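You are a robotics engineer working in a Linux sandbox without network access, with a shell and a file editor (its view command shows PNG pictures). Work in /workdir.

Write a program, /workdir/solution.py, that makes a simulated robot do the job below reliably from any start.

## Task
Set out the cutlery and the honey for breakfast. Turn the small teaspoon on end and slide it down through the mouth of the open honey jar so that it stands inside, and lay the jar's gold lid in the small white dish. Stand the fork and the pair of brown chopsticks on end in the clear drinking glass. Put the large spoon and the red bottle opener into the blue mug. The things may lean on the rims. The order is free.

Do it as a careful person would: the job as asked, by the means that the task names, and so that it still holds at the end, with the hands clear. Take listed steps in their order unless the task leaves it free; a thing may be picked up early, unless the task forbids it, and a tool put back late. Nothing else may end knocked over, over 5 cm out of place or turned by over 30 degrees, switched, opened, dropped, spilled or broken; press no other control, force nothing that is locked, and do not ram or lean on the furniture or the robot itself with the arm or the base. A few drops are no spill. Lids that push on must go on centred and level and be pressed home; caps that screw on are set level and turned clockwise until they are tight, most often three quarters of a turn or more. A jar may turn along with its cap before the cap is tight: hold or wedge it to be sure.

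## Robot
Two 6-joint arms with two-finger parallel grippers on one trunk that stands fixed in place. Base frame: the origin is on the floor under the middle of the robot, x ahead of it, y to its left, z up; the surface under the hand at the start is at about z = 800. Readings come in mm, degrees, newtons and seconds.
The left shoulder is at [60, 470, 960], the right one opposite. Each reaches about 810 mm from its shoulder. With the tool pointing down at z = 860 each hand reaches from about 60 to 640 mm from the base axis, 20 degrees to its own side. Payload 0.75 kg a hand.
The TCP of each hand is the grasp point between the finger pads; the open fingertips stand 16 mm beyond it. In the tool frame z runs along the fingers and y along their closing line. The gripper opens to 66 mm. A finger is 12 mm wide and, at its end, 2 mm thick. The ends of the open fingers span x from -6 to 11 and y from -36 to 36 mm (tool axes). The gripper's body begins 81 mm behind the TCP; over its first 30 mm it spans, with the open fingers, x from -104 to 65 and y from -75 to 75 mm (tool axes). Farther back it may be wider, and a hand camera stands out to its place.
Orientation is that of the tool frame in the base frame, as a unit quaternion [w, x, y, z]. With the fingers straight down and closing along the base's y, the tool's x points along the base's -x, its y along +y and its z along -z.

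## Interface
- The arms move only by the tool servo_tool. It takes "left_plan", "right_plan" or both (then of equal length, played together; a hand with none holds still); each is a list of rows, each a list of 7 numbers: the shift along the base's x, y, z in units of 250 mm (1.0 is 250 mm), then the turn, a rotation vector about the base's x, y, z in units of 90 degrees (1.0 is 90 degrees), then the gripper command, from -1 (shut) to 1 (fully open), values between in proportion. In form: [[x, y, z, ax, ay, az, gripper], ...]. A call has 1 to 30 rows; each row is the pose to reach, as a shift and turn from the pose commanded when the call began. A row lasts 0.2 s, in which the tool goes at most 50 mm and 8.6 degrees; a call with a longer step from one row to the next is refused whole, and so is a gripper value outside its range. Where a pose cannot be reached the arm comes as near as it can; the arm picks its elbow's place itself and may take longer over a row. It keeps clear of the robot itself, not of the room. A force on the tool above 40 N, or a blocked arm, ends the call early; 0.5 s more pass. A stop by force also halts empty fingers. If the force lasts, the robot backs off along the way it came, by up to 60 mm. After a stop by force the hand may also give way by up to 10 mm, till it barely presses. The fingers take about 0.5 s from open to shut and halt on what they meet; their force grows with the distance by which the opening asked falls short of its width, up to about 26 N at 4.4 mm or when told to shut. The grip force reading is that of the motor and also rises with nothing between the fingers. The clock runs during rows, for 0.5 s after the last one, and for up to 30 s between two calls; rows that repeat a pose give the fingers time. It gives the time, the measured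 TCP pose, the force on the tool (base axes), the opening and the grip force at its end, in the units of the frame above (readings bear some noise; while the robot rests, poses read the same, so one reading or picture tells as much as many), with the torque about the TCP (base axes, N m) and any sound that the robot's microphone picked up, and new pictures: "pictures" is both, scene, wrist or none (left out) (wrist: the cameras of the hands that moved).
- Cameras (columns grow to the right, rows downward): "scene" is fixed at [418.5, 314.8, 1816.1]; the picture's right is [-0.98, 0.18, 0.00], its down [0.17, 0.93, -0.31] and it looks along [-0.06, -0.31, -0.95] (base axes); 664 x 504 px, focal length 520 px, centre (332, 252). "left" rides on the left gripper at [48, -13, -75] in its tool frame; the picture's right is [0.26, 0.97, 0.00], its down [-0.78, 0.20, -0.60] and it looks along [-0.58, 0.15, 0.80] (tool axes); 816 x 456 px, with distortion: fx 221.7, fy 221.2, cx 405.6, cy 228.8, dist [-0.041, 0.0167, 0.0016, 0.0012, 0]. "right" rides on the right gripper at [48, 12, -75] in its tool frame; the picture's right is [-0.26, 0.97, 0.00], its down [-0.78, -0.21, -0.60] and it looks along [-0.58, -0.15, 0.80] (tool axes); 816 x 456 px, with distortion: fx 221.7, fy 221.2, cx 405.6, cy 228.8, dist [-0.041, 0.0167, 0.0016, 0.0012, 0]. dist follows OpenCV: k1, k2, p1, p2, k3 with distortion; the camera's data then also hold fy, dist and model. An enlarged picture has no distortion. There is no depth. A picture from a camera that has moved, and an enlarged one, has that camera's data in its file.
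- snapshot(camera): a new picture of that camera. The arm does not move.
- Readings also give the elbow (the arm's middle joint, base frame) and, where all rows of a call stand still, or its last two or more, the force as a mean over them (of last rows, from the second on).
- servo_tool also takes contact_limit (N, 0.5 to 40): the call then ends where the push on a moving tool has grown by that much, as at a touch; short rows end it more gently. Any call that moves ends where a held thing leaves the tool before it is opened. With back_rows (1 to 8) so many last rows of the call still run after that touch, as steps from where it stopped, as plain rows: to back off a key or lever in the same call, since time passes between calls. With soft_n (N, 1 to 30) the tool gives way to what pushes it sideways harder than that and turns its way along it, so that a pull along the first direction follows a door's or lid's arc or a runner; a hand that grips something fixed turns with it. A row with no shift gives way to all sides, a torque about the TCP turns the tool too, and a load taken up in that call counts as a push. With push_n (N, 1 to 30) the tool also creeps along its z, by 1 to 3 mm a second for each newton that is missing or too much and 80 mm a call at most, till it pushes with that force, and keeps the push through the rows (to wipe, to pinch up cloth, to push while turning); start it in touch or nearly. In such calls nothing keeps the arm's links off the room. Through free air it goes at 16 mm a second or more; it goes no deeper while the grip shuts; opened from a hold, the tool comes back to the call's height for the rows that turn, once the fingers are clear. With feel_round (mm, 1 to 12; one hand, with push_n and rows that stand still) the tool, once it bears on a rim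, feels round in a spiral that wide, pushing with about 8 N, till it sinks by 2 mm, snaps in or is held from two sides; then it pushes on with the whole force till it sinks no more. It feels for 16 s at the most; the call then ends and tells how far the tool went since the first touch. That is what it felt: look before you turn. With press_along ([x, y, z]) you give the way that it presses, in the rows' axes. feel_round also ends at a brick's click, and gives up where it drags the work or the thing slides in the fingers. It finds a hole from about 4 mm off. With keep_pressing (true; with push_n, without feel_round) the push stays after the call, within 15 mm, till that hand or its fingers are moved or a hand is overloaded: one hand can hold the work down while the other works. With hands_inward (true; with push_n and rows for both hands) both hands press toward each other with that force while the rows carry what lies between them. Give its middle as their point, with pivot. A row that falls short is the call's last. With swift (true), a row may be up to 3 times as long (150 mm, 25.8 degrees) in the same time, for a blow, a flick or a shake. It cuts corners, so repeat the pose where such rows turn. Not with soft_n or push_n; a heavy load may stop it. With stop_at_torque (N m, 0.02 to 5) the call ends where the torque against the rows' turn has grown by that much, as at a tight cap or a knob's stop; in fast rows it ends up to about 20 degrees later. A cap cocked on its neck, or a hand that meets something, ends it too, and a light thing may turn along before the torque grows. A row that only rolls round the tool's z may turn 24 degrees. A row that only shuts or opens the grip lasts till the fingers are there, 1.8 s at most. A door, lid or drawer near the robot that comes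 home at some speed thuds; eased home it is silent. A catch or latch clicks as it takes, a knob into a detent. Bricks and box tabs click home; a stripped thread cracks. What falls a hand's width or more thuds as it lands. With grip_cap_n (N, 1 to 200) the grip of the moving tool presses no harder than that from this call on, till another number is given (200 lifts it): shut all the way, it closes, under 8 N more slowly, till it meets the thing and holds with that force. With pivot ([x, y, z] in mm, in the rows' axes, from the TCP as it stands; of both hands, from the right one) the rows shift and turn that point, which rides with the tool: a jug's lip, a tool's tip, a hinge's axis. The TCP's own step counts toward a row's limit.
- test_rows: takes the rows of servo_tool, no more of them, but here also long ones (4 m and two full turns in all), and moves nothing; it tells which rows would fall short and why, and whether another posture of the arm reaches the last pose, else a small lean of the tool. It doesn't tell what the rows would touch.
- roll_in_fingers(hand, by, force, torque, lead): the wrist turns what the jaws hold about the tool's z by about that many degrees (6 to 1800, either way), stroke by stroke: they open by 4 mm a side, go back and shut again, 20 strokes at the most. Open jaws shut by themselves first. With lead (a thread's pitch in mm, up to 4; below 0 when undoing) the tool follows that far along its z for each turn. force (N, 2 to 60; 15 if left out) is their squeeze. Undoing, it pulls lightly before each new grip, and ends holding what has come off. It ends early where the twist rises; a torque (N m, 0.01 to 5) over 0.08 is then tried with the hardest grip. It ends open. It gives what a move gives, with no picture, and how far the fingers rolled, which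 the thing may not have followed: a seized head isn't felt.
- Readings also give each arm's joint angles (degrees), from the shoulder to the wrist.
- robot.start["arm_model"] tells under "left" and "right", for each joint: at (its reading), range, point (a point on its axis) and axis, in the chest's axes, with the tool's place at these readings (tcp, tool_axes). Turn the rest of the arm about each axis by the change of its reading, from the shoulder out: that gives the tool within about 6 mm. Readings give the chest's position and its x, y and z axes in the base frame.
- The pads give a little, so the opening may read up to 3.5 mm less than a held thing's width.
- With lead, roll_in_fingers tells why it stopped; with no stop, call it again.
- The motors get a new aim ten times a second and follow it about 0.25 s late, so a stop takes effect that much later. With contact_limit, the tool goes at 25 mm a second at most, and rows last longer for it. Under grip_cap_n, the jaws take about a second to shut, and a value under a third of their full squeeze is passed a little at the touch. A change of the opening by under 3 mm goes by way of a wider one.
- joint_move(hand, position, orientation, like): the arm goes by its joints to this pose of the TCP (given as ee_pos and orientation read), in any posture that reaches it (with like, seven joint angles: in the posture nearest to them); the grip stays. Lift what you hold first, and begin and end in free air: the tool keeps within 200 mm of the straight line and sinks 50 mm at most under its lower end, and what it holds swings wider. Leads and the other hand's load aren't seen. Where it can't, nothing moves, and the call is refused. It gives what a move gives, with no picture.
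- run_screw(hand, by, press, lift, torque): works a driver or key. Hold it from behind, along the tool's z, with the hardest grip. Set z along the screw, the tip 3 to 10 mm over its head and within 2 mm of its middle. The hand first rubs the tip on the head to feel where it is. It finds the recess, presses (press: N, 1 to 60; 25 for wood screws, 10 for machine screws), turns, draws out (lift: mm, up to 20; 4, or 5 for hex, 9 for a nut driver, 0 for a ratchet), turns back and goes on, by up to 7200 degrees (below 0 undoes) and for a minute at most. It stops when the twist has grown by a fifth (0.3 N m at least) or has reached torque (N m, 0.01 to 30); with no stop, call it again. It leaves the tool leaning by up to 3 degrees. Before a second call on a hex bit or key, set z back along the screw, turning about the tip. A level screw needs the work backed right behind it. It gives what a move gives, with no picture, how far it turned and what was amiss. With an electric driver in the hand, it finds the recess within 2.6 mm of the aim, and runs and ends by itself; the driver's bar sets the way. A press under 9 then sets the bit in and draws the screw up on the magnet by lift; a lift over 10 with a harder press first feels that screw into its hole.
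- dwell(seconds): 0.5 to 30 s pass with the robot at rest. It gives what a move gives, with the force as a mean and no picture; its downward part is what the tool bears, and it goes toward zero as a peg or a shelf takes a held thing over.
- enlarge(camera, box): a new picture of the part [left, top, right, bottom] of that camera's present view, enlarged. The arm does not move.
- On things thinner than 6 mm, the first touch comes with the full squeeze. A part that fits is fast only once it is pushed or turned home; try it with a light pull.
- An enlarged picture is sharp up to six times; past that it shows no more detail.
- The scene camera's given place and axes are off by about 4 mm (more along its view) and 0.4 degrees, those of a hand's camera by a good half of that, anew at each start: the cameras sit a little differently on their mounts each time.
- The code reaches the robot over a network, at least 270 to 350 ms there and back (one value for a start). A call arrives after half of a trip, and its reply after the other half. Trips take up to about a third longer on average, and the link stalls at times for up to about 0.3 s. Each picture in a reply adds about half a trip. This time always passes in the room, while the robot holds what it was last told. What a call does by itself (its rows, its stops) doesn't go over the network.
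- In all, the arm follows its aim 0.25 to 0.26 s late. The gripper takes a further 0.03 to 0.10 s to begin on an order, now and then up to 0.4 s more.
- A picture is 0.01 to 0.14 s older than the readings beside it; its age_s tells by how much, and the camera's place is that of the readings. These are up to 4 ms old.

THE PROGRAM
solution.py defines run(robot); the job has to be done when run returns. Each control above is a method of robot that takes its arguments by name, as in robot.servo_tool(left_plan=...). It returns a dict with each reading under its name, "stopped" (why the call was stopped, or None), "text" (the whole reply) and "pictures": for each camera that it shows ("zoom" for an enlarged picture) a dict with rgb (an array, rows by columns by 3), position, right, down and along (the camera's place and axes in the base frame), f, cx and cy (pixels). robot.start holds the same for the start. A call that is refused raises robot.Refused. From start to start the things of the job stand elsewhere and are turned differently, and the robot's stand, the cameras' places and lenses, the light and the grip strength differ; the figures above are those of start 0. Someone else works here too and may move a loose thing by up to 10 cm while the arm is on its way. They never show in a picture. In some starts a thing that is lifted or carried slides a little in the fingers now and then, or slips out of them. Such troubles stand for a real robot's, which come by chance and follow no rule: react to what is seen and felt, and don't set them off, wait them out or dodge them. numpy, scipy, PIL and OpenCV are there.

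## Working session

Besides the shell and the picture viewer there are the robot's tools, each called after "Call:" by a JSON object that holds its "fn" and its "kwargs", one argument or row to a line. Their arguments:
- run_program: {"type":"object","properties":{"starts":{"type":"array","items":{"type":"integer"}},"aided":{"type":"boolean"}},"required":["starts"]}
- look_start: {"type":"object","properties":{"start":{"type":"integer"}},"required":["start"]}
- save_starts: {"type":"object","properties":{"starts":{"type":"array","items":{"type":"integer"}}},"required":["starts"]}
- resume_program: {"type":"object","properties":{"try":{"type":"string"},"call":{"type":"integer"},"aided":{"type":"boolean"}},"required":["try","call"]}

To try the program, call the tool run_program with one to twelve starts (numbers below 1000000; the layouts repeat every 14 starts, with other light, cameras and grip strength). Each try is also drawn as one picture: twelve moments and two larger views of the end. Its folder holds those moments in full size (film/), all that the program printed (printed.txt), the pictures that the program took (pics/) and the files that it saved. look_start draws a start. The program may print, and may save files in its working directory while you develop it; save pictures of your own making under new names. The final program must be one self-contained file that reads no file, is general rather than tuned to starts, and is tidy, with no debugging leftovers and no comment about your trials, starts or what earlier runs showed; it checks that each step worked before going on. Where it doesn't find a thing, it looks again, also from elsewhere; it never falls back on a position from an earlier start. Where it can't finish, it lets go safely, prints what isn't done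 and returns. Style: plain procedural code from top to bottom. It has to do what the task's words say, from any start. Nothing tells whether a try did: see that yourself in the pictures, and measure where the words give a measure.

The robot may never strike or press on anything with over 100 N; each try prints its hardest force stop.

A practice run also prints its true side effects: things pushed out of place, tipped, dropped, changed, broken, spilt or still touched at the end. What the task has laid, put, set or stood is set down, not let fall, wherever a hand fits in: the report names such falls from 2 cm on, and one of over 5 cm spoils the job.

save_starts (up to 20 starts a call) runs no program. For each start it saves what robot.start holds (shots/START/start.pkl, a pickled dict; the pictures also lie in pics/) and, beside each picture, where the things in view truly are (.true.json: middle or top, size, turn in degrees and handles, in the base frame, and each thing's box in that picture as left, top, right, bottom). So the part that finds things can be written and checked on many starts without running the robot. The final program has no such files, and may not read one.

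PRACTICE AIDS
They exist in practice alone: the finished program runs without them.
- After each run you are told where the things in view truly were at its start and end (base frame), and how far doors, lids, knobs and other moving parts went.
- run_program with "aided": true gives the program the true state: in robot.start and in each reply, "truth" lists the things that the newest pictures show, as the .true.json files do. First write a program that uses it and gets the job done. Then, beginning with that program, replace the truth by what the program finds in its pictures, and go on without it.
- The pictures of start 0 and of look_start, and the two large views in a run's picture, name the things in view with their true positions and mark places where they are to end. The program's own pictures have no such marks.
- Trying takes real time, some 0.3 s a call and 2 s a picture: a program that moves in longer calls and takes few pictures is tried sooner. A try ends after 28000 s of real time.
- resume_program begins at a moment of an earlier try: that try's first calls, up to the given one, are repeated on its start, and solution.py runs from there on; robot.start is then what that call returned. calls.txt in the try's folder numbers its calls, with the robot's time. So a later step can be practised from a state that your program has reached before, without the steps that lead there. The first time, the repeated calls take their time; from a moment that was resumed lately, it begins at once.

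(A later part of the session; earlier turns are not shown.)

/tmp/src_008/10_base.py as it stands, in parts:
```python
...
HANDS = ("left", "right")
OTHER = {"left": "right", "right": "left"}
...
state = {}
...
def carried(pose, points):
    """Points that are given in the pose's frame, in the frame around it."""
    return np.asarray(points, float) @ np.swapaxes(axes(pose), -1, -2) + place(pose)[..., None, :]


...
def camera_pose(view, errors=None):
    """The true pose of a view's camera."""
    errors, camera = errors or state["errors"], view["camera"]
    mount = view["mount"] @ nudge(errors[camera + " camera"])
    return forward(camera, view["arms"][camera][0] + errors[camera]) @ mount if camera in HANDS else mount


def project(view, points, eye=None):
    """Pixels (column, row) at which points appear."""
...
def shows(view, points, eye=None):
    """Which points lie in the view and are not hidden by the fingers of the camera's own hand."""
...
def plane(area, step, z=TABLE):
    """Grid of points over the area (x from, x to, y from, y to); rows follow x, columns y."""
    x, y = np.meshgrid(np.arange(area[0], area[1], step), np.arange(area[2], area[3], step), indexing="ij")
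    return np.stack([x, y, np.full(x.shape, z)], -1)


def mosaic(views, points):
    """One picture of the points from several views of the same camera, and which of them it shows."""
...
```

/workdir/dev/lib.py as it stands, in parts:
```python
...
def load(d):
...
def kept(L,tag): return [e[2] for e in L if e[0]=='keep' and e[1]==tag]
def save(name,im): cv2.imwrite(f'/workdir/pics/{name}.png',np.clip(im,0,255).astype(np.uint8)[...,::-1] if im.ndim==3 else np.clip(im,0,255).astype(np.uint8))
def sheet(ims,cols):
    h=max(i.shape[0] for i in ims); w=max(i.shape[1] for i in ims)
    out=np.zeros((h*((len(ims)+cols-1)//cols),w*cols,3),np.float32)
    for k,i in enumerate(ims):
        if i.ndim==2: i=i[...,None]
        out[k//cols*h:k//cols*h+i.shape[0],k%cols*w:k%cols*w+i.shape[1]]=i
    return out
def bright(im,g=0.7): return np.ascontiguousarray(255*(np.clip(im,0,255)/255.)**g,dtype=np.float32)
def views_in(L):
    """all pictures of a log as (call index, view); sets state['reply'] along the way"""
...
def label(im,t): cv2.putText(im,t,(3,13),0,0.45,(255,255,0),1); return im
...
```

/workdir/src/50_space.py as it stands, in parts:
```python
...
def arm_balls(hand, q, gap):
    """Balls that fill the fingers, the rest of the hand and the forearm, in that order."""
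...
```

```bash
cd /workdir && cat src/70_look.py src/90_main.py
```

```text
# ---------------------------------------------------------------- looking round

SEARCH_AREA = (230, 720, -480, 500)
# Poses of the left hand from which its camera sees the counter: place, azimuth and tilt. The right hand mirrors them.
LOOKOUTS = (([430, 250, 1000], 0, -25), ([480, 100, 1000], 80, -20), ([480, 200, 1010], -130, -20),
            ([400, 200, 1020], -30, 30), ([520, 250, 1000], -90, 10), ([380, 130, 1020], 40, -10))


def around(name, pose, margin):
    """Points that enclose a thing with a margin."""
    balls = body(name, pose)
    return (balls[:, None, :3] + (balls[:, None, 3:] + margin) * np.vstack([np.eye(3), -np.eye(3)])).reshape(-1, 3)


def scene_tiles(robot, fine):
    """Enlarged pictures of the scene camera that cover the counter."""
    areas = ([(x - 150, x + 151, y - 140, y + 141) for x in (350, 640) for y in (-380, -125, 130, 390)] if fine
             else [(230, 700, y - 170, y + 171) for y in (-270, 20, 310)])
    return [close_up(robot, "scene", plane(area, 10)) for area in areas]


def lookouts(robot):
    """Take each hand round its lookouts, giving its camera's view at each."""
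    for hand in HANDS:
        s = -SIDE[hand]
        for (x, y, z), azimuth, tilt in LOOKOUTS:
            for rise in (0, 70):
                q = inverse(hand, tool_pose([x, s * y, z + rise], s * azimuth, tilt))
                if joint_room(hand, q) > 0 and clearance(hand, q, FULL_OPENING) > 25 and travel(robot, hand, q, FULL_OPENING):
                    yield snapshot(robot, hand)
                    break
        park(robot, hand)


def others_than(name):
    """The poses of all other things, except those that are in this one."""
    return {other: pose for other, pose in state["things"].items()
            if other != name and not (other in state["done"] and GOALS[other] == name)}


def locate(names, top, views):
    """Seek things in a top view, first round where they were; gives those that are not found."""
    things, missing = state["things"], []
    for name in names:
        pose = None
        if name in things and name in FLOOR:
            pose, agreement = fit(name, views, things[name], lying_spread(name, 3))
            note("again", name, "%.2f" % agreement, level=1)  # DEV
            pose = pose if agreement > CONVINCING[name] else None
        if name in things and pose is None:
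            x, y, _ = carried(things[name], [middle(name)])[0]
            pose = find(name, top, (x - 120, x + 120, y - 120, y + 120), others_than(name), views)
        if pose is None:
            pose = find(name, top, SEARCH_AREA, others_than(name), views)
        if pose is None:
            missing.append(name)
            continue
        for piece in state["done"]:
            if GOALS[piece] == name:
                things[piece] = shift(place(pose) - place(things[name])) @ things[piece]
        things[name] = pose
    return missing


def in_vessel(name, end, views):
    """The pose that a thing would have in its vessel, and whether the views show it there."""
    if name == "lid":
        pose, agreement = fit(name, views, state["things"]["dish"] @ shift((FLOOR["dish"] + 1) * UP), [4, 4, 2, 3, 3, 0])
    else:
        pose, agreement = standing(name, end, views)
    note("in vessel", name, "%.2f" % agreement, versus(name, pose))  # DEV
    keep("in vessel", (name, end, views, state["things"], pose, last_truth()))  # DEV
    return pose, agreement > (0.25 if name == "lid" else 0.14 if "before" in views[0] else 0.22)


def over_rim(vessel):
    """Points above a vessel's mouth, where what stands in it shows."""
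    return place(state["things"][vessel]) + np.outer(WALLS[vessel][2] + np.array([0, 35, 85]), UP)


def surroundings(vessel):
    """Points that enclose a vessel and all that may lean out of it or be held over it."""
    reach, height = {"dish": (60, 80), "jar": (60, 270)}.get(vessel, (125, 230))
    return place(state["things"][vessel]) + np.vstack([55 * heading(np.arange(0, 360, 45)),
                                                       reach * heading(np.arange(0, 360, 45)) + height * UP])


def aligned(view, vessel):
    """A hand camera's view with its direction corrected so that the vessel is where it is known to be."""
    eye, pose = camera_pose(view), state["things"][vessel]
    seen, agreement = fit(vessel, [view], pose, [0, 0, 0, 0.6, 0.6, 0], eye)
    note("aligned %.2f" % agreement, turn_between(pose, seen))  # DEV
    return dict(view, mount=view["mount"] @ inv(eye) @ pose @ inv(seen) @ eye) if agreement > CONVINCING[vessel] else view


def inspect(robot, name):
    """Look into a thing's vessel from above and from both sides; the thing counts as done if it is there."""
    vessel = GOALS[name]
    park_both(robot)
    views = [close_up(robot, "scene", surroundings(vessel))]
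    for hand in HANDS:
        q = viewpoint(hand, over_rim(vessel))
        if q is not None and travel(robot, hand, q, FULL_OPENING):
            views.append(aligned(close_up(robot, hand, surroundings(vessel)), vessel))
        park(robot, hand)
    pose, there = in_vessel(name, state["ends"].pop(name), views)
    if there:
        state["things"][name] = pose
        state["done"].append(name)
    return there


def survey(robot, names):
    """Find these things anew, with more and more effort; what stays missing is forgotten."""
    park_both(robot)
    missing, views = names, []
    for fine in (False, True):
        if missing:
            views = scene_tiles(robot, fine)
            missing = locate(missing, top_view(views), views)
    missing = [name for name in missing if not (name in state["ends"] and inspect(robot, name))]
    for view in lookouts(robot) if missing else ():
        views.append(view)
        missing = locate(missing, top_view([view]), views)
        if not missing:
            break
    park_both(robot)
    for name in missing:
        state["things"].pop(name, None)
    note("survey", "missing" * bool(missing), *missing, *[versus(name, state["things"][name], 8) for name in names if name in state["things"]])  # DEV


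def strays(robot):
    """The things that count as done and yet lie on the counter."""
    views = scene_tiles(robot, False)
    top = top_view(views)
    found = {name: find(name, top, SEARCH_AREA, state["things"], views, 0.1) for name in state["done"]}
    keep("strays", (views, state["things"], state["background"]))  # DEV
    note("strays", [name for name, pose in found.items() if pose is not None])  # DEV
    return {name: pose for name, pose in found.items() if pose is not None}
# ---------------------------------------------------------------- handling

NEAR_HEIGHT = 28.0
TRIES = 6


def raised(pose, height):
    return shift(height * UP) @ pose


def go_straight(robot, hand, tool, pace=0.4):
    return follow(robot, hand, line(hand, hand_pose(hand), tool)[1:], pace=pace)


def feel_down(robot, hand, tool, heights, lag):
    """Lower the hand to one height above a pose after another, till it lags behind because it has met something."""
    for height in heights:
        free = go_straight(robot, hand, raised(tool, height), 0.25)
        note("down", height, place(hand_pose(hand)) - place(tool), state["reply"][hand + "_wrist_force"][2], level=1)  # DEV
        if not free or place(hand_pose(hand))[2] > place(tool)[2] + height + lag:
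            break


def holding(hand):
    return state["arms"][hand]["gap"] == 0 and opening(hand) > 1.5


def apart(name, a, b):
    """How far a thing's parts are from one another at two poses."""
    points = thing_balls(name)[:, :3] if name in CUTLERY else np.zeros((1, 3))
    return norm(carried(a, points) - carried(b, points), axis=1).max()


def lowest(name, pose):
    """The lowest point of a thing at this pose."""
    balls = balls_at(pose, thing_balls(name))
    points = balls[:, :3] - balls[:, 3:] * UP
    return points[points[:, 2].argmin()]


def still_there(name, view):
    """Whether a hand's view shows a thing where it was found; its pose is then made more exact."""
    known = state["things"][name]
    pose, agreement = fit(name, [view], known, lying_spread(name, 5))
    other, other_agreement = fit(name, [view], known, [45, 45, 0, 0, 0, 0])
    note("look %.2f wide %.2f at %.0f" % (agreement, other_agreement, apart(name, pose, other)), versus(name, pose))  # DEV
    keep("look", (name, view, known, pose, last_truth()))  # DEV
    if agreement < CONVINCING[name] or other_agreement > agreement + 0.05 and apart(name, pose, other) > 12:
        return False
    state["things"][name] = pose
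    return True


def seen_in_hand(name, hold, views):
    """A held thing's pose in the hand as the views show it, or None. A far slide has to show clearly to be believed."""
    tool = hand_pose(hold["hand"])
    known = tool @ hold["in hand"]
    spreads = ([3, 2, 2, 2, 3, 2], [15, 2, 4, 2, 22, 3]) if name in CUTLERY else ([2, 1, 2, 1, 3, 0], [8, 1, 5, 1, 15, 0])
    near, far = (fit(name, views, known, spread, tool @ shift(PINCH)) for spread in spreads)
    pose, agreement = far if far[1] > near[1] + 0.04 and norm(turn_between(known, far[0])) < 50 else near
    change = shift(-PINCH) @ inv(tool) @ pose @ inv(hold["in hand"]) @ shift(PINCH)  # DEV
    note("in hand %.2f %.2f" % (near[1], far[1]), opening(hold["hand"]), place(change), turn_between(np.eye(4), change), versus(name, pose))  # DEV
    keep("in hand", (name, views, tool, hold["in hand"], pose, state["things"], last_truth()))  # DEV
    return inv(tool) @ pose if agreement > 0.13 else None


def looks_wrong(name, hold, view):
    """Whether a hand's own view shows the place of the thing that it should hold, and the thing is not there."""
    tool = hand_pose(hold["hand"])
    _, agreement = fit(name, [view], tool @ hold["in hand"], [5, 2, 2, 2, 6, 2], tool @ shift(PINCH))
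    note("lifted %.2f" % agreement, opening(hold["hand"]))  # DEV
    return agreement < 0.18 and bool(witnesses_of([view], name, tool @ hold["in hand"]))


def let_go(robot, hand, gap):
    """Open the fingers and rise."""
    set_fingers(robot, hand, gap)
    go_straight(robot, hand, raised(hand_pose(hand), 50))


def pick_up(robot, name, hold):
    """Grip a thing and lift it, noting its pose in the hand; on failure the hand is empty."""
    hand, things = hold["hand"], state["things"]
    if not (travel(robot, hand, inverse(hand, raised(hold["tool"], LOOK_HEIGHT)), hold["gap"])
            and still_there(name, close_up(robot, hand, around(name, things[name], 20)))):
        return False
    if not (reach(robot, hand, raised(grasp_pose(name, things[name], hold), NEAR_HEIGHT))
            and still_there(name, snapshot(robot, hand))):
        go_straight(robot, hand, raised(hand_pose(hand), 50))
        return False

    tool = grasp_pose(name, things[name], hold)
    reach(robot, hand, raised(tool, 12), pace=0.3, within=1.5 if name == "lid" else 2.5)
    feel_down(robot, hand, tool, [0] if tip_height(name, hold["x"]) else [-2, -4.5, -7], 1.2)
    ease(robot, hand)
    if place(hand_pose(hand))[2] < place(tool)[2] + 6:
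        set_fingers(robot, hand, 0)
    note("shut", opening(hand), round(breadth(name, hold["x"]), 1), place(hand_pose(hand)) - place(tool))  # DEV
    if holding(hand) and max(2, breadth(name, hold["x"]) - 8) < opening(hand) < breadth(name, hold["x"]) + 4:
        in_hand = inv(hand_pose(hand)) @ things[name]
        hold["in hand"] = shift([0, -carried(in_hand, [spine(name, hold["x"]) if name in CUTLERY else UP])[0, 1], 0]) @ in_hand
        if go_straight(robot, hand, raised(tool, LIFT)) and holding(hand):
            if not looks_wrong(name, hold, snapshot(robot, hand)):
                return True
            feel_down(robot, hand, tool, [8, 3], 3)
    let_go(robot, hand, hold["gap"])
    return False


def lay_down(robot, name, hold, pose):
    """Carry a held thing to a pose on the counter and let it go there; if there is no way, set it down where it is."""
    hand, tool = hold["hand"], grasp_pose(name, pose, hold)
    hanging = max(0, TABLE - lowest(name, tool @ hold["in hand"])[2])
    for _ in range(3):
        if not holding(hand):
            return
        if travel(robot, hand, inverse(hand, raised(tool, LIFT + hanging)), held=(name, hold["in hand"])):
            break
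        go_straight(robot, hand, raised(hand_pose(hand), 40))
    else:
        tool, hanging = raised(hand_pose(hand), TABLE - lowest(name, hand_pose(hand) @ hold["in hand"])[2]), 0
    height = place(hand_pose(hand))[2] - place(tool)[2]
    feel_down(robot, hand, tool, np.r_[np.arange(height - 18, 12, -12), 8, 2], 5)
    state["things"][name] = tool @ inv(grasp_pose(name, pose, hold)) @ pose
    let_go(robot, hand, hold["gap"])


def start_watching(robot, name, hold, way):
    """Turn the idle hand's camera on the vessel; gives its view and the scene camera's before the thing comes."""
    hand, vessel = hold["hand"], GOALS[name]
    postures = np.vstack([hold["lifted"], inverse(hand, raised(hold["tool"], LOOK_HEIGHT)), way["joints"][[0, 4, 6]]])
    q = viewpoint(OTHER[hand], over_rim(vessel), arm_balls(hand, postures, 40).reshape(-1, 4), way["down"][:3, 1])
    posted = q is not None and travel(robot, OTHER[hand], q, FULL_OPENING)
    views = [close_up(robot, "scene", surroundings(vessel))]
    pose, agreement = fit(vessel, views, state["things"][vessel], lying_spread(vessel, 2))
    if agreement > CONVINCING[vessel]:
        state["things"][vessel] = pose
    if posted:
        views.append(aligned(close_up(robot, OTHER[hand], surroundings(vessel)), vessel))
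    return views


def watch(robot, vessel, before):
    """The same views anew; what counts in them is what has changed."""
    return [dict(close_up(robot, view["camera"], surroundings(vessel)), mount=view["mount"], before=view["rgb"]) for view in before]


def vessel_in_place(vessel, views):
    plain = [{key: value for key, value in view.items() if key not in ("before", "field")} for view in views]
    pose, agreement = fit(vessel, plain, state["things"][vessel], lying_spread(vessel, 4))
    note("vessel %.2f" % agreement, place(pose) - place(state["things"][vessel]), versus(vessel, pose))  # DEV
    return agreement > 0.8 * CONVINCING[vessel] and norm(place(pose) - place(state["things"][vessel])) < 6


def hover(robot, name, hold, way, before):
    """Hold a thing over its vessel as it is seen to sit in the fingers; gives the way down from there, or None."""
    hand, vessel = hold["hand"], GOALS[name]
    for _ in range(4):
        if not (reach(robot, hand, way["above"], within=4) and holding(hand)):
            return None
        views = watch(robot, vessel, before)
        seen = seen_in_hand(name, hold, [snapshot(robot, hand)] + (views if name in CUTLERY else []))
        if seen is None or not vessel_in_place(vessel, views):
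            return None
        change, hold["in hand"] = apart(name, seen, hold["in hand"]), seen
        way = placing(name, hold, seen, joints(hand), 0.1)
        if not way or change < 12 and apart(name, hand_pose(hand) @ seen, way["above"] @ seen) < 15:
            return way
    return None


def enter(robot, name, hold, way, before):
    """Lower a held thing through its vessel's mouth and on to the bottom; False if it is seen or felt to miss."""
    hand, vessel = hold["hand"], GOALS[name]
    mouth = max(12, place(way["above"])[2] - place(way["down"])[2] - RIM_GAP - 20)
    if not (reach(robot, hand, way["above"], within=2) and reach(robot, hand, raised(way["down"], mouth), pace=0.35)):
        return False
    views = watch(robot, vessel, before) if name in CUTLERY else []
    seen = seen_in_hand(name, hold, [snapshot(robot, hand)] + views)
    hold["in hand"] = hold["in hand"] if seen is None else seen
    pose = hand_pose(hand) @ hold["in hand"]
    foot = (lowest(name, pose) if name in CUTLERY else place(pose)) - place(state["things"][vessel])
    note("foot", foot)  # DEV
    if name == "lid":
        if norm(foot[:2]) < 10:
            feel_down(robot, hand, way["down"], [0], 4)
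    elif norm(foot[:2]) < WALLS[vessel][0] + 3 and foot[2] < WALLS[vessel][2] - 5 and vessel_in_place(vessel, views):
        feel_down(robot, hand, way["down"], [22, 10, 0], 6)
    return place(hand_pose(hand))[2] < place(way["down"])[2] + mouth / 2


def put_in(robot, name, hold, before):
    """Take a held thing to its vessel and leave it there. If that fails, it stays in the hand, unless it slipped out."""
    hand, vessel = hold["hand"], GOALS[name]
    way = placing(name, hold, hold["in hand"], joints(hand))
    if not (way and travel(robot, hand, way["joints"][0], held=(name, hold["in hand"]))):
        return
    for _ in range(3):
        way = hover(robot, name, hold, way, before)
        if not way:
            return
        note("way", "az %.0f cost %.1f room %.0f" % (bearing(way["down"][:3, 2]), way["cost"], way["room"]))  # DEV
        if enter(robot, name, hold, way, before) or not holding(hand):
            break
        go_straight(robot, hand, way["above"])
    else:
        return
    back = shift(place(way["back"]) - place(way["down"])) @ hand_pose(hand)
    set_fingers(robot, hand, release_gap(name, hold))
    go_straight(robot, hand, back)
    state["things"][name], there = in_vessel(name, hold["end"], watch(robot, vessel, before) + [snapshot(robot, hand)])
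    if there:
        state["done"].append(name)
    else:
        inspect(robot, name)


def serve(robot, name):
    """One try at getting a thing into its vessel, or at least to a place from which it can be got there."""
    pose = state["things"][name]
    plan = best_plan(name, pose)
    if plan:
        hold = plan["hold"]
        note(name, {k: v for k, v in hold.items() if k in ("hand", "end", "x", "tilt", "roll", "bank")}, "cost %.1f" % plan["cost"])  # DEV
        before = start_watching(robot, name, hold, plan["way"])
    else:
        hold = next(iter(grasps(name, pose, anywhere=True)), None)
        pose = hold and better_place(name, hold)
        note(name, "no plan", hold and {k: v for k, v in hold.items() if k in ("hand", "end", "x", "tilt", "roll", "bank")}, pose is not None and (place(pose), bearing(pose[:3, 0])))  # DEV
        if pose is None:
            return
    if not pick_up(robot, name, hold):
        return
    state["ends"][name] = hold["end"]
    if plan:
        put_in(robot, name, hold, before)
    if holding(hold["hand"]):
        lay_down(robot, name, hold, state["things"][name] if plan else pose)


# ---------------------------------------------------------------- the job

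def get_ready(robot):
    """Bring the arms to a known posture and calibrate them; gives the scene camera's views of the counter."""
    state["lenses"] = {camera: view_of(picture, camera) for camera, picture in robot.start["pictures"].items()}
    for hand in HANDS:
        q = inverse(hand, parking(hand))
        x, y, z, w = Rotation.from_matrix(axes(parking(hand))).as_quat()
        state["reply"] = robot.joint_move(hand=hand, position=place(parking(hand)).tolist(), orientation=[w, x, y, z],
                                          like=np.insert(q, 2, 0).tolist())
        state["arms"][hand] = {"aim": q, "slack": np.zeros(6), "gap": FULL_OPENING}
    for _ in range(2):
        tiles = scene_tiles(robot, True)
        good = calibrate(tiles, list(lookouts(robot)))
        note("calibrated", [agreeing(m) for m in state["matches"]], state["errors"]["left"], state["errors"]["right"])  # DEV
        keep("errors", state["errors"])  # DEV
        if min(good.values()) >= 3:
            return tiles
    return None


def to_do():
    return [name for name in GOALS if name not in state["done"]]


def needed():
    """The things that still have to be handled and their vessels, in the order in which they are sought."""
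    return [name for name in CONVINCING if any(name in (piece, GOALS[piece]) for piece in to_do())]


def lay_the_table(robot):
    tiles = get_ready(robot)
    if not tiles:
        return
    survey(robot, locate(needed(), top_view(tiles), tiles))
    learn_background(tiles)
    note("first", *[versus(name, pose, 8) for name, pose in state["things"].items()])  # DEV
    spots = np.vstack([around(name, pose, 0) for name, pose in state["things"].items()])[:, :2]
    state["stretch"] = spots.min(0), spots.max(0)
    tries = dict.fromkeys(GOALS, 0)
    while any(tries[name] < TRIES for name in to_do()):
        name = min(to_do(), key=lambda name: tries[name] // 3)
        tries[name] += 1
        if name in state["things"] and GOALS[name] in state["things"]:
            serve(robot, name)
        survey(robot, needed())
        if not to_do():
            for name, pose in strays(robot).items():
                state["things"][name] = pose
                state["done"].remove(name)


def run(robot):
    state.update(reply=robot.start, errors={name: np.zeros(6) for name in EXPECTED_ERRORS}, things={}, done=[], ends={}, arms={})
    try:
        lay_the_table(robot)
    except robot.Refused as refusal:
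        print(f"The robot refused a call: {refusal}")
    for name in to_do():
        print(f"Not done: {name} into the {GOALS[name]}.")
    if not to_do():
        print("Done: everything is in its place.")
```

```bash
cd /workdir && cat dev/lib.py dev/wrap.py dev/n.sh dev/build.py; ls; ls tries 2>/dev/null | tail -30
```

```text
import sys,pickle,time,glob
for f in sorted(glob.glob('/workdir/src/*.py')): exec(compile(open(f).read(),f,'exec'))
np.set_printoptions(precision=1,suppress=True,linewidth=200)
def note(*a,**k): print(*a)
def versus(*a): return ''
def last_truth(): return []
def keep(*a): pass
def load(d):
    f=open(f'/workdir/runs/{d}/log.pkl','rb'); out=[]; ims={}
    def un(o):
        if isinstance(o,dict): return {k:un(v) for k,v in o.items()}
        if isinstance(o,(list,tuple)): return type(o)(un(v) for v in o)
        return ims[int(o[7:])] if isinstance(o,str) and o.startswith('@image ') else o
    while True:
        try: e=pickle.load(f)
        except Exception: return out
        if isinstance(e,list): return e
        if e[0]=='image': ims[e[1]]=e[2]
        else: out.append(un(e))
def kept(L,tag): return [e[2] for e in L if e[0]=='keep' and e[1]==tag]
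def save(name,im): cv2.imwrite(f'/workdir/pics/{name}.png',np.clip(im,0,255).astype(np.uint8)[...,::-1] if im.ndim==3 else np.clip(im,0,255).astype(np.uint8))
def sheet(ims,cols):
    h=max(i.shape[0] for i in ims); w=max(i.shape[1] for i in ims)
    out=np.zeros((h*((len(ims)+cols-1)//cols),w*cols,3),np.float32)
    for k,i in enumerate(ims):
        if i.ndim==2: i=i[...,None]
        out[k//cols*h:k//cols*h+i.shape[0],k%cols*w:k%cols*w+i.shape[1]]=i
    return out
def bright(im,g=0.7): return np.ascontiguousarray(255*(np.clip(im,0,255)/255.)**g,dtype=np.float32)
def views_in(L):
    """all pictures of a log as (call index, view); sets state['reply'] along the way"""
    out=[]; n=0; state['reply']=L[0][2]
    for e in L[1:]:
        if e[0]=='keep': continue
        n+=1
        if isinstance(e[2],str): continue
        if e[0] in('snapshot','enlarge'):
            cam=e[1]['camera']; out.append((n,view_of(list(e[2]['pictures'].values())[0],cam)))
        elif 'left_ee_pos' in e[2]: state['reply']=e[2]
    return out
def zero(): state['errors']={k:np.zeros(6) for k in EXPECTED_ERRORS}
NAMES={'teaspoon':'teaspoon','spoon':'large spoon','fork':'fork','bottle opener':'bottle opener','chopsticks':'chopsticks','honey jar':'jar','tumbler':'glass','mug':'mug','dip dish':'dish','lid':'lid'}
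def true_poses(truth):
    out={}
    for t in truth:
        n=NAMES.get(t['name'])
        if n in CUTLERY and 'centre' in t: out[n]=shift(np.r_[t['centre'][:2],TABLE])@spin('z',t['yaw'])@shift([-length(n)/2,0,0])
        elif n and 'top' in t: out[n]=shift(np.r_[t['top'][:2],TABLE])@spin('z',t['yaw'])
        elif n=='mug' and 'centre' in t: out[n]=shift(np.r_[t['centre'][:2],TABLE])@spin('z',t['yaw'])@shift([-18.5,0,0])
        elif n and n!='mug' and 'centre' in t: out[n]=shift(np.r_[t['centre'][:2],TABLE])
    return out
def draw(view,items,crop=True,size=None,g=0.7,diff=False,margin=25):
    im=bright(view['rgb'],g) if not diff else np.ascontiguousarray(np.clip(128+1.5*(view['rgb'].astype(np.float32)-view['before']),0,255))
    U=[]
    for name,pose,col in items:
        st=outline(name,place(inv(pose)@camera_pose(view))); U.append((project(view,carried(pose,st.mean(1))),col))
    A=np.vstack([u for u,c in U]); lo=np.zeros(2,int); h,w=im.shape[:2]
    if crop:
        lo=np.clip(A.min(0)-margin,0,[w-8,h-8]).astype(int); hi=np.clip(A.max(0)+margin,lo+8,[w,h]).astype(int); im=im[lo[1]:hi[1],lo[0]:hi[0]]
    k=1 if size is None else min(size[0]/im.shape[1],size[1]/im.shape[0])
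    im=cv2.resize(im,None,fx=k,fy=k,interpolation=cv2.INTER_LINEAR if k>1 else cv2.INTER_AREA)
    for u,col in U:
        for p in (u-lo+0.5)*k-0.5: cv2.circle(im,(int(round(p[0])),int(round(p[1]))),1,col,-1)
    return im
def label(im,t): cv2.putText(im,t,(3,13),0,0.45,(255,255,0),1); return im
def moves(L):
    """when things' true places changed"""
    last={}; n=0; out=[]
    for e in L:
        if e[0]=='keep' or isinstance(e[2],str): continue
        n+=1; r=e[2]
        if 'left_ee_pos' in r: R=r
        for t in r.get('truth') or []:
            if t['name'] in NAMES and 'centre' in t:
                c=np.array(t['centre']); k=t['name']
                if k in last and norm(c-last[k][0])>8 and abs(c[2]-last[k][0][2])<4:
                    out.append((k,'call',last[k][2],n-1,'by',c-last[k][0],t['yaw']-last[k][1],'hand dist',[round(norm(np.array(R[h+'_ee_pos'])-last[k][0])) for h in HANDS],'before',last[k][3]))
                last[k]=(c,t['yaw'],n-1,[round(norm(np.array(R[h+'_ee_pos'])-c)) for h in HANDS])
    return out
def slides(L,step=2.5):
    """true centre of held things in the tool's frame, where it changed"""
    errs=kept(L,'errors')[-1]; n=0; last={}; out=[]
    for e in L[1:]:
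        if e[0]=='keep': continue
        n+=1
        if isinstance(e[2],str): continue
        r=e[2]
        if 'left_ee_pos' in r: state['reply']=R=r
        state['errors']=errs
        for h in HANDS:
            if not (1<R[h+'_opening']<60 and R[h+'_finger_force']>20): last.pop(h,0); continue
            for t in r.get('truth') or []:
                if NAMES.get(t['name']) in GOALS and 'centre' in t and t['foot_top_z'][0]>803:
                    c=carried(inv(hand_pose(h)),[t['centre']])[0]
                    if norm(c)<75 and abs(c[1])<16:
                        if h not in last or last[h][0]!=t['name'] or norm(c-last[h][1])>step: out.append((n,t['name'],c,t['tilt'],R[h+'_opening'],h not in last)); last[h]=(t['name'],c)
    return out


import pickle as _pickle, time as _time, traceback as _tb, weakref as _weak, resource as _res
np.set_printoptions(precision=1, suppress=True, linewidth=200)
_T0 = _time.time()
_SPENT, _TRUTH, _SEEN, _N = {}, {}, {}, [0, 0]
_run = run
_NOTES = open('notes.txt', 'w')
_FILE = open('log.pkl', 'wb')
def note(*a, level=0):
    print('[%d t=%.0f w=%.0f]' % (_N[0], state.get('reply', {}).get('t', 0), _time.time() - _T0), ' ' * 4 * level, *[x for x in a if not isinstance(x, str) or x], flush=True, file=_NOTES)
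NAMES={'teaspoon':'teaspoon','spoon':'large spoon','fork':'fork','bottle opener':'bottle opener','chopsticks':'chopsticks','honey jar':'jar','tumbler':'glass','mug':'mug','dip dish':'dish','lid':'lid'}
def last_truth():
    return list(_TRUTH.values())
def versus(name, pose, above=0):
    for t in last_truth():
        if NAMES.get(t['name']) == name and 'centre' in t:
            c = {'lid': [0, 0, 7], 'dish': [0, 0, 15], 'jar': [0, 0, 48], 'glass': [0, 0, 46], 'mug': [18.5, 0, 47]}.get(name) or [length(name) / 2, 0, {'teaspoon': 7, 'large spoon': 9, 'fork': 11, 'bottle opener': 11.5, 'chopsticks': 4.3}[name]]
            d = carried(pose, [c])[0] - t['centre']
            return '%s%s' % (name[:4] if above else 'err', d) if norm(d) > above else ''
    return ''
def _pack(o):
    if isinstance(o, dict): return {k: _pack(v) for k, v in o.items() if k not in ('field', 'fields')}
    if isinstance(o, (list, tuple)): return type(o)(_pack(v) for v in o)
    if isinstance(o, np.ndarray) and o.size > 100000 and o.dtype == np.uint8:
        ref, k = _SEEN.get(id(o), (lambda: None, 0))
        if ref() is not o:
            k = _N[1] = _N[1] + 1; _SEEN[id(o)] = _weak.ref(o), k
            _pickle.dump(('image', k, o), _FILE)
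        return '@image %d' % k
    return o
def _log(*e):
    e = _pack(e); _pickle.dump(e, _FILE); _FILE.flush()
    if e[0] != 'keep' and not isinstance(e[2], str):
        for t in e[2].get('truth') or []:
            if t['name'] in NAMES: _TRUTH[t['name'], 'top' in t] = t
def keep(tag, obj):
    _log('keep', tag, obj)
class _Rec:
    def __init__(s, r):
        s._r = r; s.start = r.start; s.Refused = r.Refused
        _log('start', {}, r.start)
    def __getattr__(s, n):
        f = getattr(s._r, n)
        def g(**k):
            t0 = _time.time(); _N[0] += 1
            try:
                r = f(**k)
            except s.Refused as e:
                _log(n, k, str(e)); note('REFUSED', n, e); raise
            key = n[:5]; _SPENT[key] = _SPENT.get(key, np.zeros(2)) + [1, _time.time() - t0]
            _log(n, k, r)
            if r.get('stopped'): note('stopped', n, r['stopped'][:110])
            return r
        return g
def run(robot):
    try:
        _run(_Rec(robot))
    except Exception:
        print(_tb.format_exc()); note(_tb.format_exc())
    note('spent', *['%s %d/%ds' % (k, *v) for k, v in _SPENT.items()], 'cpu %.0f' % _time.process_time(), 'MB %d' % (_res.getrusage(0).ru_maxrss / 1000))
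#!/bin/bash
# n.sh RUN [pattern]: the notes of a run, short
grep -v '\]     ' /workdir/runs/$1/notes.txt | grep -v "${2:-aligned\| look \| vessel 0\| way \| survey$}" | sed 's/ w=[0-9]*//; s/np.float64//g; s/array//g' | cut -c1-140
"""build.py final | dev [main-file] : put solution.py together from src/"""
import sys, glob
mode = sys.argv[1]
parts = sorted(glob.glob('/workdir/src/*.py'))
if len(sys.argv) > 2:
    parts = [p for p in parts if not p.endswith('90_main.py')] + [sys.argv[2]]
text = '\n\n\n'.join(open(p).read().strip('\n') for p in parts) + '\n'
if mode == 'final':
    text = ''.join(l for l in text.splitlines(True) if not l.rstrip().endswith('# DEV'))
else:
    text += open('/workdir/dev/wrap.py').read()
open('/workdir/solution.py', 'w').write(text)
__pycache__
dev
old
pics
runs
shots
solution.py
src
start0
```

```bash
cd /workdir && ls runs | tr '\n' ' '; echo; dev/n.sh 010_start23 | head -70; ls runs/010_start23; cat runs/010_start23/printed.txt | tail -5
```

```text
002_start0 003_start1 003_start3 003_start6 004_start0 005_start0 006_start0 006_start1 007_start10 007_start11 007_start12 007_start13 007_start2 007_start3 007_start4 007_start5 007_start6 007_start7 007_start8 007_start9 008_start2 008_start3 009_start14 009_start15 009_start17 009_start24 010_start16 010_start18 010_start19 010_start20 010_start21 010_start22 010_start23 010_start31 
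[38 t=79]  calibrated [213, 213, 207, 71, 67, 179, 163, 159, 181, 137, 122, 82] [ 1.1  0.4 -0.2 -2.1  0.3  1.8] [-0.1  0.   0.1 -0.2  1.2 -1
[38 t=79]  first
[38 t=79]  lid {'tilt': 0, 'roll': 0, 'bank': 0, 'end': 0, 'x': 0, 'hand': 'left'} cost 0.3
[49 t=129]  shut 58.5 59.0 [0.8 0.3 0.1]
[51 t=132]  lifted 0.51 58.5
[56 t=139]  in hand 0.56 0.56 58.5 [-0.8 -0.4  0.9] [0.3 0.9 0. ] err[-1.3 -1.9 -2. ]
[59 t=145]  in hand 0.40 0.39 58.5 [-0.5 -0.   0.2] [0.3 0.1 0. ] err[-0.9 -1.2 -1.9]
[59 t=145]  foot [ 0.4  0.  30.1]
[65 t=153]  in vessel lid 0.37 err[ 1.2  0.9 -1.4]
[70 t=164]  teaspoon {'end': 1, 'x': 27, 'tilt': -3, 'roll': 180, 'bank': 0, 'hand': 'right'} cost 3.2
[83 t=200]  teaspoon {'end': 1, 'x': 18, 'tilt': -3, 'roll': 180, 'bank': 0, 'hand': 'right'} cost 2.2
[94 t=230]  shut 7.8 9.4 [-0.3  0.8  0.5]
[96 t=232]  lifted 0.51 7.8
[97 t=232]  stopped servo_tool stopped in row 21 (right hand): the held thing left the tool; the commanded pose is now the measured one
[102 t=251]  survey teas[ -2.9  -2.2 -19. ]
[102 t=251]  teaspoon no plan {'end': 1, 'x': 70.0, 'tilt': -12, 'roll': 180, 'bank': 19, 'hand': 'right'} (([379.4, -15. , 800. ]), (-30.00
[110 t=279]  shut 1.3 6.1 [ 1.  -1.2 -0.3]
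[116 t=290]  survey teas[ -2.3  -2.7 -19. ]
[116 t=290]  bottle opener {'end': 1, 'x': 20, 'tilt': 6, 'roll': 0, 'bank': 0, 'hand': 'right'} cost 1.1
[127 t=319]  shut 20.6 22.2 [ 0.1 -0.4 -0.7]
[129 t=321]  lifted 0.00 20.6
[134 t=332]  in hand 0.33 0.34 20.6 [0.1 1.8 1.1] [1.4 1.3 0.9] err[-1.4 -3.9 -0.6]
[141 t=342]  in hand 0.22 0.22 20.6 [ 0.8  0.1 -1.2] [ 1.2 -1.1  1.2] err[-2.6 -2.7  1.9]
[141 t=342]  foot [-16.   -3.2  75.9]
[149 t=356]  in vessel bottle opener 0.32 err[-3.1 -3.5 -1. ]
[154 t=369]  survey teas[ -2.3  -2.5 -19. ]
[154 t=369]  large spoon {'end': -1, 'x': 114, 'tilt': 14, 'roll': 180, 'bank': 0, 'hand': 'right'} cost 4.0
[165 t=405]  shut 3.8 6.8 [-0.8 -1.8 -0.1]
[167 t=407]  lifted 0.54 3.8
[172 t=417]  in hand 0.27 0.27 3.8 [2.4 1.4 1.6] [-1.8 -1.9 -1.9] err[-2.9 -3.1 -1.8]
[179 t=428]  in hand 0.25 0.25 3.8 [ 0.6 -0.9  0.3] [-4.7 -1.2 -0.5] err[-2.9 -3.1 -2.1]
[179 t=428]  foot [ -3.3 -20.1  74. ]
[187 t=442]  in vessel large spoon 0.21 err[-6.8  1.1  3.1]
[192 t=455]  survey teas[ -2.3  -2.5 -19. ]
[192 t=455]  fork {'end': 1, 'x': 84, 'tilt': 14, 'roll': 0, 'bank': 0, 'hand': 'left'} cost 0.4
[203 t=480]  shut 7.1 6.9 [-2.2  1.6  0.2]
[205 t=482]  lifted 0.71 7.1
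[210 t=494]  in hand 0.27 0.28 7.1 [0.3 0.1 0.9] [ 0.9 -0.2  0.1] err[-2.5 -2.5  0. ]
[217 t=504]  in hand 0.25 0.25 7.1 [ 1.   0.4 -0.4] [ 0.4 -0.1 -0. ] err[-2.2 -2.   0.5]
[217 t=504]  foot [-19.   -1.4  71.4]
[225 t=518]  in vessel fork 0.21 err[-3.1 -2.7  0.6]
[230 t=533]  survey teas[ -2.1   0.2 -19. ]
[230 t=533]  chopsticks {'end': 1, 'x': 112, 'tilt': 14, 'roll': 180, 'bank': 0, 'hand': 'left'} cost 2.3
[242 t=565]  shut 10.9 12.8 [-0.5  0.7  1.8]
[244 t=567]  lifted 0.72 10.9
[245 t=567]  stopped servo_tool stopped in row 9 (left hand): the held thing left the tool; the commanded pose is now the measured one
[250 t=582]  survey teas[ -2.1   0.3 -19. ]
[250 t=582]  chopsticks {'end': 1, 'x': 112, 'tilt': 14, 'roll': 180, 'bank': 0, 'hand': 'left'} cost 2.2
[262 t=614]  shut 11.0 12.8 [ 2.  -0.3 -1.1]
[264 t=616]  lifted 0.71 11.0
[270 t=628]  in hand 0.26 0.26 11.0 [1.5 0.2 1.5] [ 0.4 -0.5  0.9] err[-3.  -1.6 -2.6]
[275 t=635]  in hand 0.29 0.29 10.9 [-2.8 -0.1  0.8] [ 1.1  1.1 -0.2] err[-4.1 -2.9  0.6]
[275 t=635]  foot [-6.6 22.9 73.9]
[283 t=649]  in vessel chopsticks 0.20 err[-1.9  1.2 -1.1]
[288 t=662]  survey teas[ -2.1   0.4 -19. ]
[288 t=662]  teaspoon no plan None False
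[291 t=662]  survey teas[ -2.1   0.4 -19. ]
[291 t=662]  teaspoon no plan None False
[294 t=662]  survey teas[ -2.1   0.4 -19. ]
[294 t=662]  teaspoon no plan None False
[297 t=662]  survey teas[ -2.1   0.3 -19. ]
[297 t=662]  spent joint 2/3s enlar 97/191s servo 155/661s snaps 43/92s cpu 180 MB 474
calls.txt
film
film.png
log.pkl
notes.txt
pics
printed.txt
solution.py
Not done: teaspoon into the jar.
```

```bash
cd /workdir && grep -l "left the tool" runs/*/notes.txt; grep -h "stopped" runs/00[5-9]*/notes.txt runs/010*/notes.txt | cut -c1-160 | head -40; df -h /workdir | tail -1
```

```text
runs/008_start2/notes.txt
runs/008_start3/notes.txt
runs/010_start16/notes.txt
runs/010_start19/notes.txt
runs/010_start23/notes.txt
[554 t=1332]  stopped servo_tool stopped in row 3 (left hand): the held thing left the tool; the commanded pose is now the measured one
[291 t=713]  stopped servo_tool stopped in row 5 (left hand): the held thing left the tool; the commanded pose is now the measured one
[88 t=206 w=410]  stopped servo_tool stopped in row 1 (right hand): the force on the tool passed its limit at 40 N (the readings are from after the stop); the c
[375 t=791 w=1768]  stopped servo_tool stopped in row 1 (right hand): the force on the tool passed its limit at 52 N (the readings are from after the stop); the
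[177 t=424 w=824]  stopped servo_tool stopped in row 1 (right hand): the force on the tool passed its limit at 40 N (the readings are from after the stop); the 
[122 t=282 w=536]  stopped servo_tool stopped in row 6 (right hand): the held thing left the tool; the commanded pose is now the measured one
[124 t=281 w=560]  stopped servo_tool stopped in row 12 (right hand): the held thing left the tool; the commanded pose is now the measured one
[97 t=232 w=487]  stopped servo_tool stopped in row 21 (right hand): the held thing left the tool; the commanded pose is now the measured one
[245 t=567 w=1070]  stopped servo_tool stopped in row 9 (left hand): the held thing left the tool; the commanded pose is now the measured one
/dev/vda        252G  6.4G   75G   8% /
```

View /workdir/runs/010_start23/film.png

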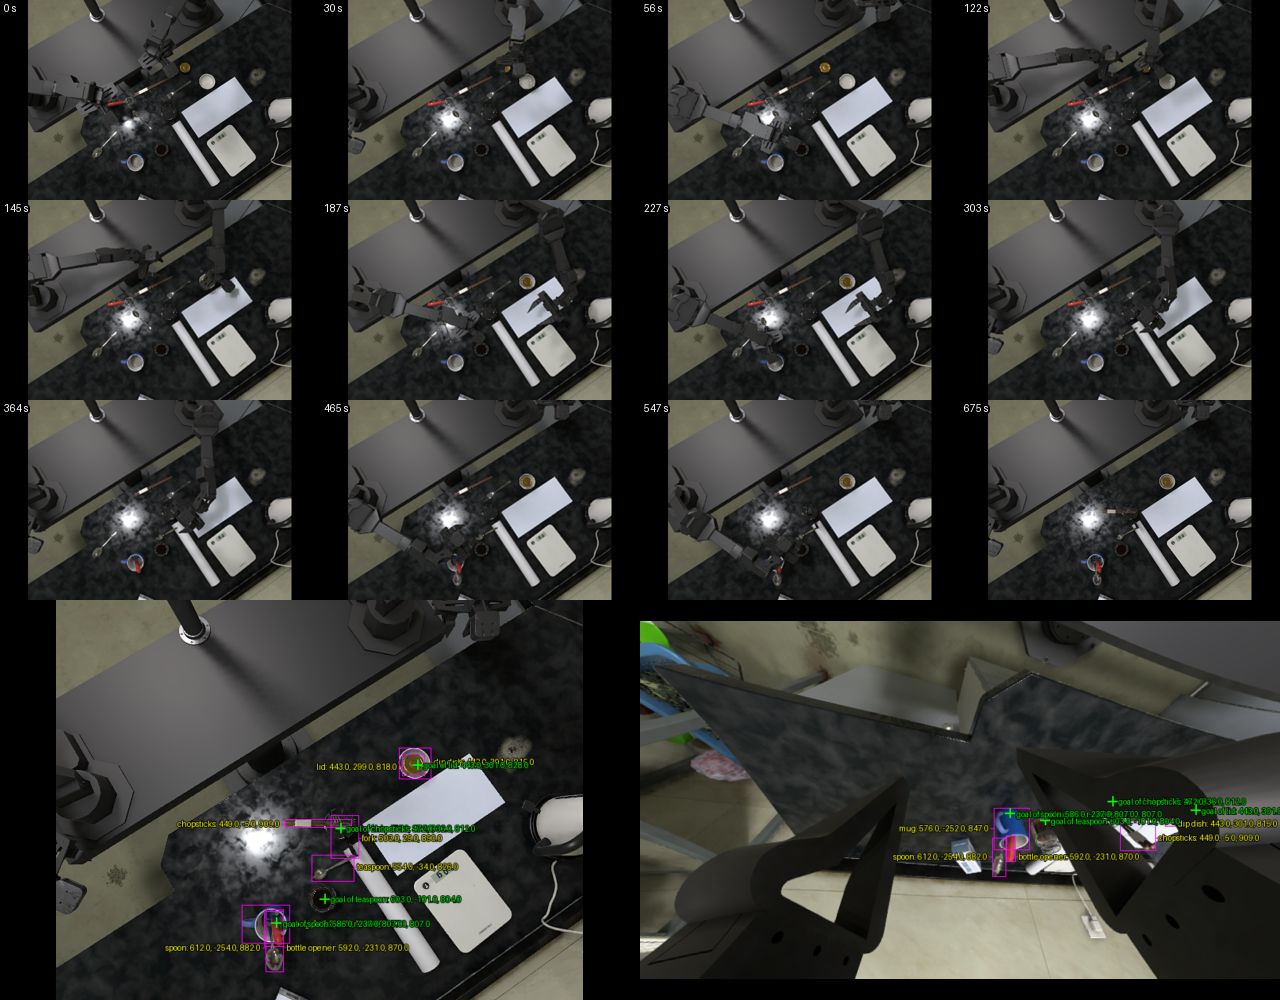

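```bash
cd /workdir && ls runs/010_start23/film | head -20; ls shots | tr '\n' ' '; python3 -c "
import json
for t in json.load(open('shots/0/pics/000_scene.true.json')) if __import__('os').path.exists('shots/0/pics/000_scene.true.json') else []: print(t)
"; ls shots/0 shots/0/pics
```

```text
00_0s.png
01_30s.png
02_56s.png
03_122s.png
04_145s.png
05_187s.png
06_227s.png
07_303s.png
08_364s.png
09_465s.png
10_547s.png
11_675s.png
0 1 10 11 12 13 2 3 4 5 6 7 8 9 time_s
things
shots/0:
pics
start.pkl

shots/0/pics:
000_left.json
000_left.png
000_left.true.json
000_right.json
000_right.png
000_right.true.json
000_scene.json
000_scene.png
000_scene.true.json
```

```bash
cd /workdir && cat > dev/t40.py <<'E'
exec(open('/workdir/dev/lib.py').read())
import os
ims=[]
for d in ['009_start14','009_start15','010_start16','010_start31','010_start18','010_start19','010_start20','010_start21','010_start22','010_start23','009_start24','007_start11','007_start12','007_start13']:
    L=load(d); V=views_in(L); state['errors']=kept(L,'errors')[-1]
    tiles=[v for n,v in V if v['camera']=='scene'][:8]
    c,s=mosaic(tiles,plane((200,800,-480,500),2.4))
    ims.append(label(bright(c[::-1,::-1]),d))
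    del L,V
save('layouts',sheet(ims,3))
E
OMP_NUM_THREADS=1 python3 dev/t40.py
```

```text
Traceback (most recent call last):
  File "/workdir/dev/t40.py", line 5, in <module>
    L=load(d); V=views_in(L); state['errors']=kept(L,'errors')[-1]
                                              ~~~~~~~~~~~~~~~~^^^^
IndexError: list index out of range
```

```bash
cd /workdir && sed -i "s/state\['errors'\]=kept(L,'errors')\[-1\]/zero()/" dev/t40.py && OMP_NUM_THREADS=1 python3 dev/t40.py
```

```text
(no output)
```

View /workdir/pics/layouts.png

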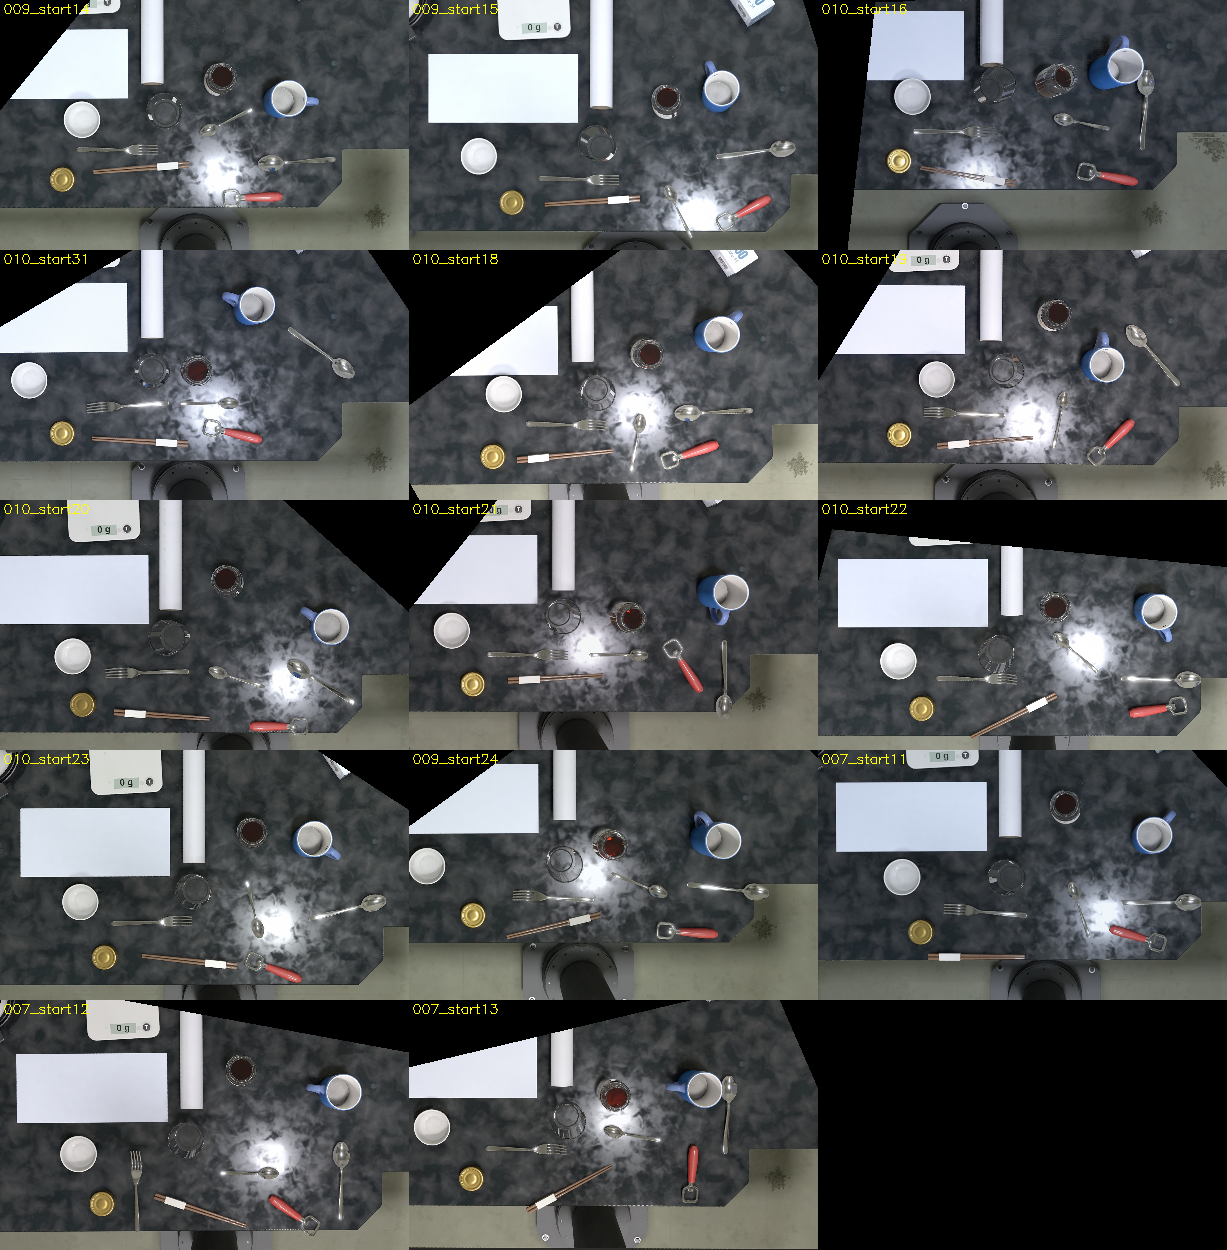

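```bash
cd /workdir && cat > dev/t41.py <<'E'
exec(open('/workdir/dev/lib.py').read())
ims=[]
for d in ['010_start23','010_start21','010_start22']:
    L=load(d); V=views_in(L); state['errors']=kept(L,'errors')[-1]
    c=[]
    for n,v in V:
        if v['camera'] in HANDS and v['dist'] is None:
            o=OTHER[v['camera']]; q,g=v['arms'][o]; q=q+state['errors'][o]
            B=arm_balls(o,q,g)[:34]
            if shows(v,B[:,:3]).mean()>0.75: c.append((n,v,B,o,q))
    print(d,[x[0] for x in c])
    for n,v,B,o,q in c[::max(1,len(c)//3)][:3]:
        im=bright(v['rgb'],0.55); eye=camera_pose(v)
        for b in B:
            p=project(v,b[:3]); r=v['f']*b[3]/carried(inv(eye),[b[:3]])[0,2]
            cv2.circle(im,p.astype(int).tolist(),int(r),(0,255,0),1)
        ims.append(label(cv2.resize(im,None,fx=0.75,fy=0.75),f'{d} {n}'))
    del L,V
save('hand',sheet(ims[:8],2))
E
OMP_NUM_THREADS=1 python3 dev/t41.py
```

```text
010_start23 [73, 86, 140, 253, 274, 282]
010_start21 []
010_start22 [173, 249, 257]
```

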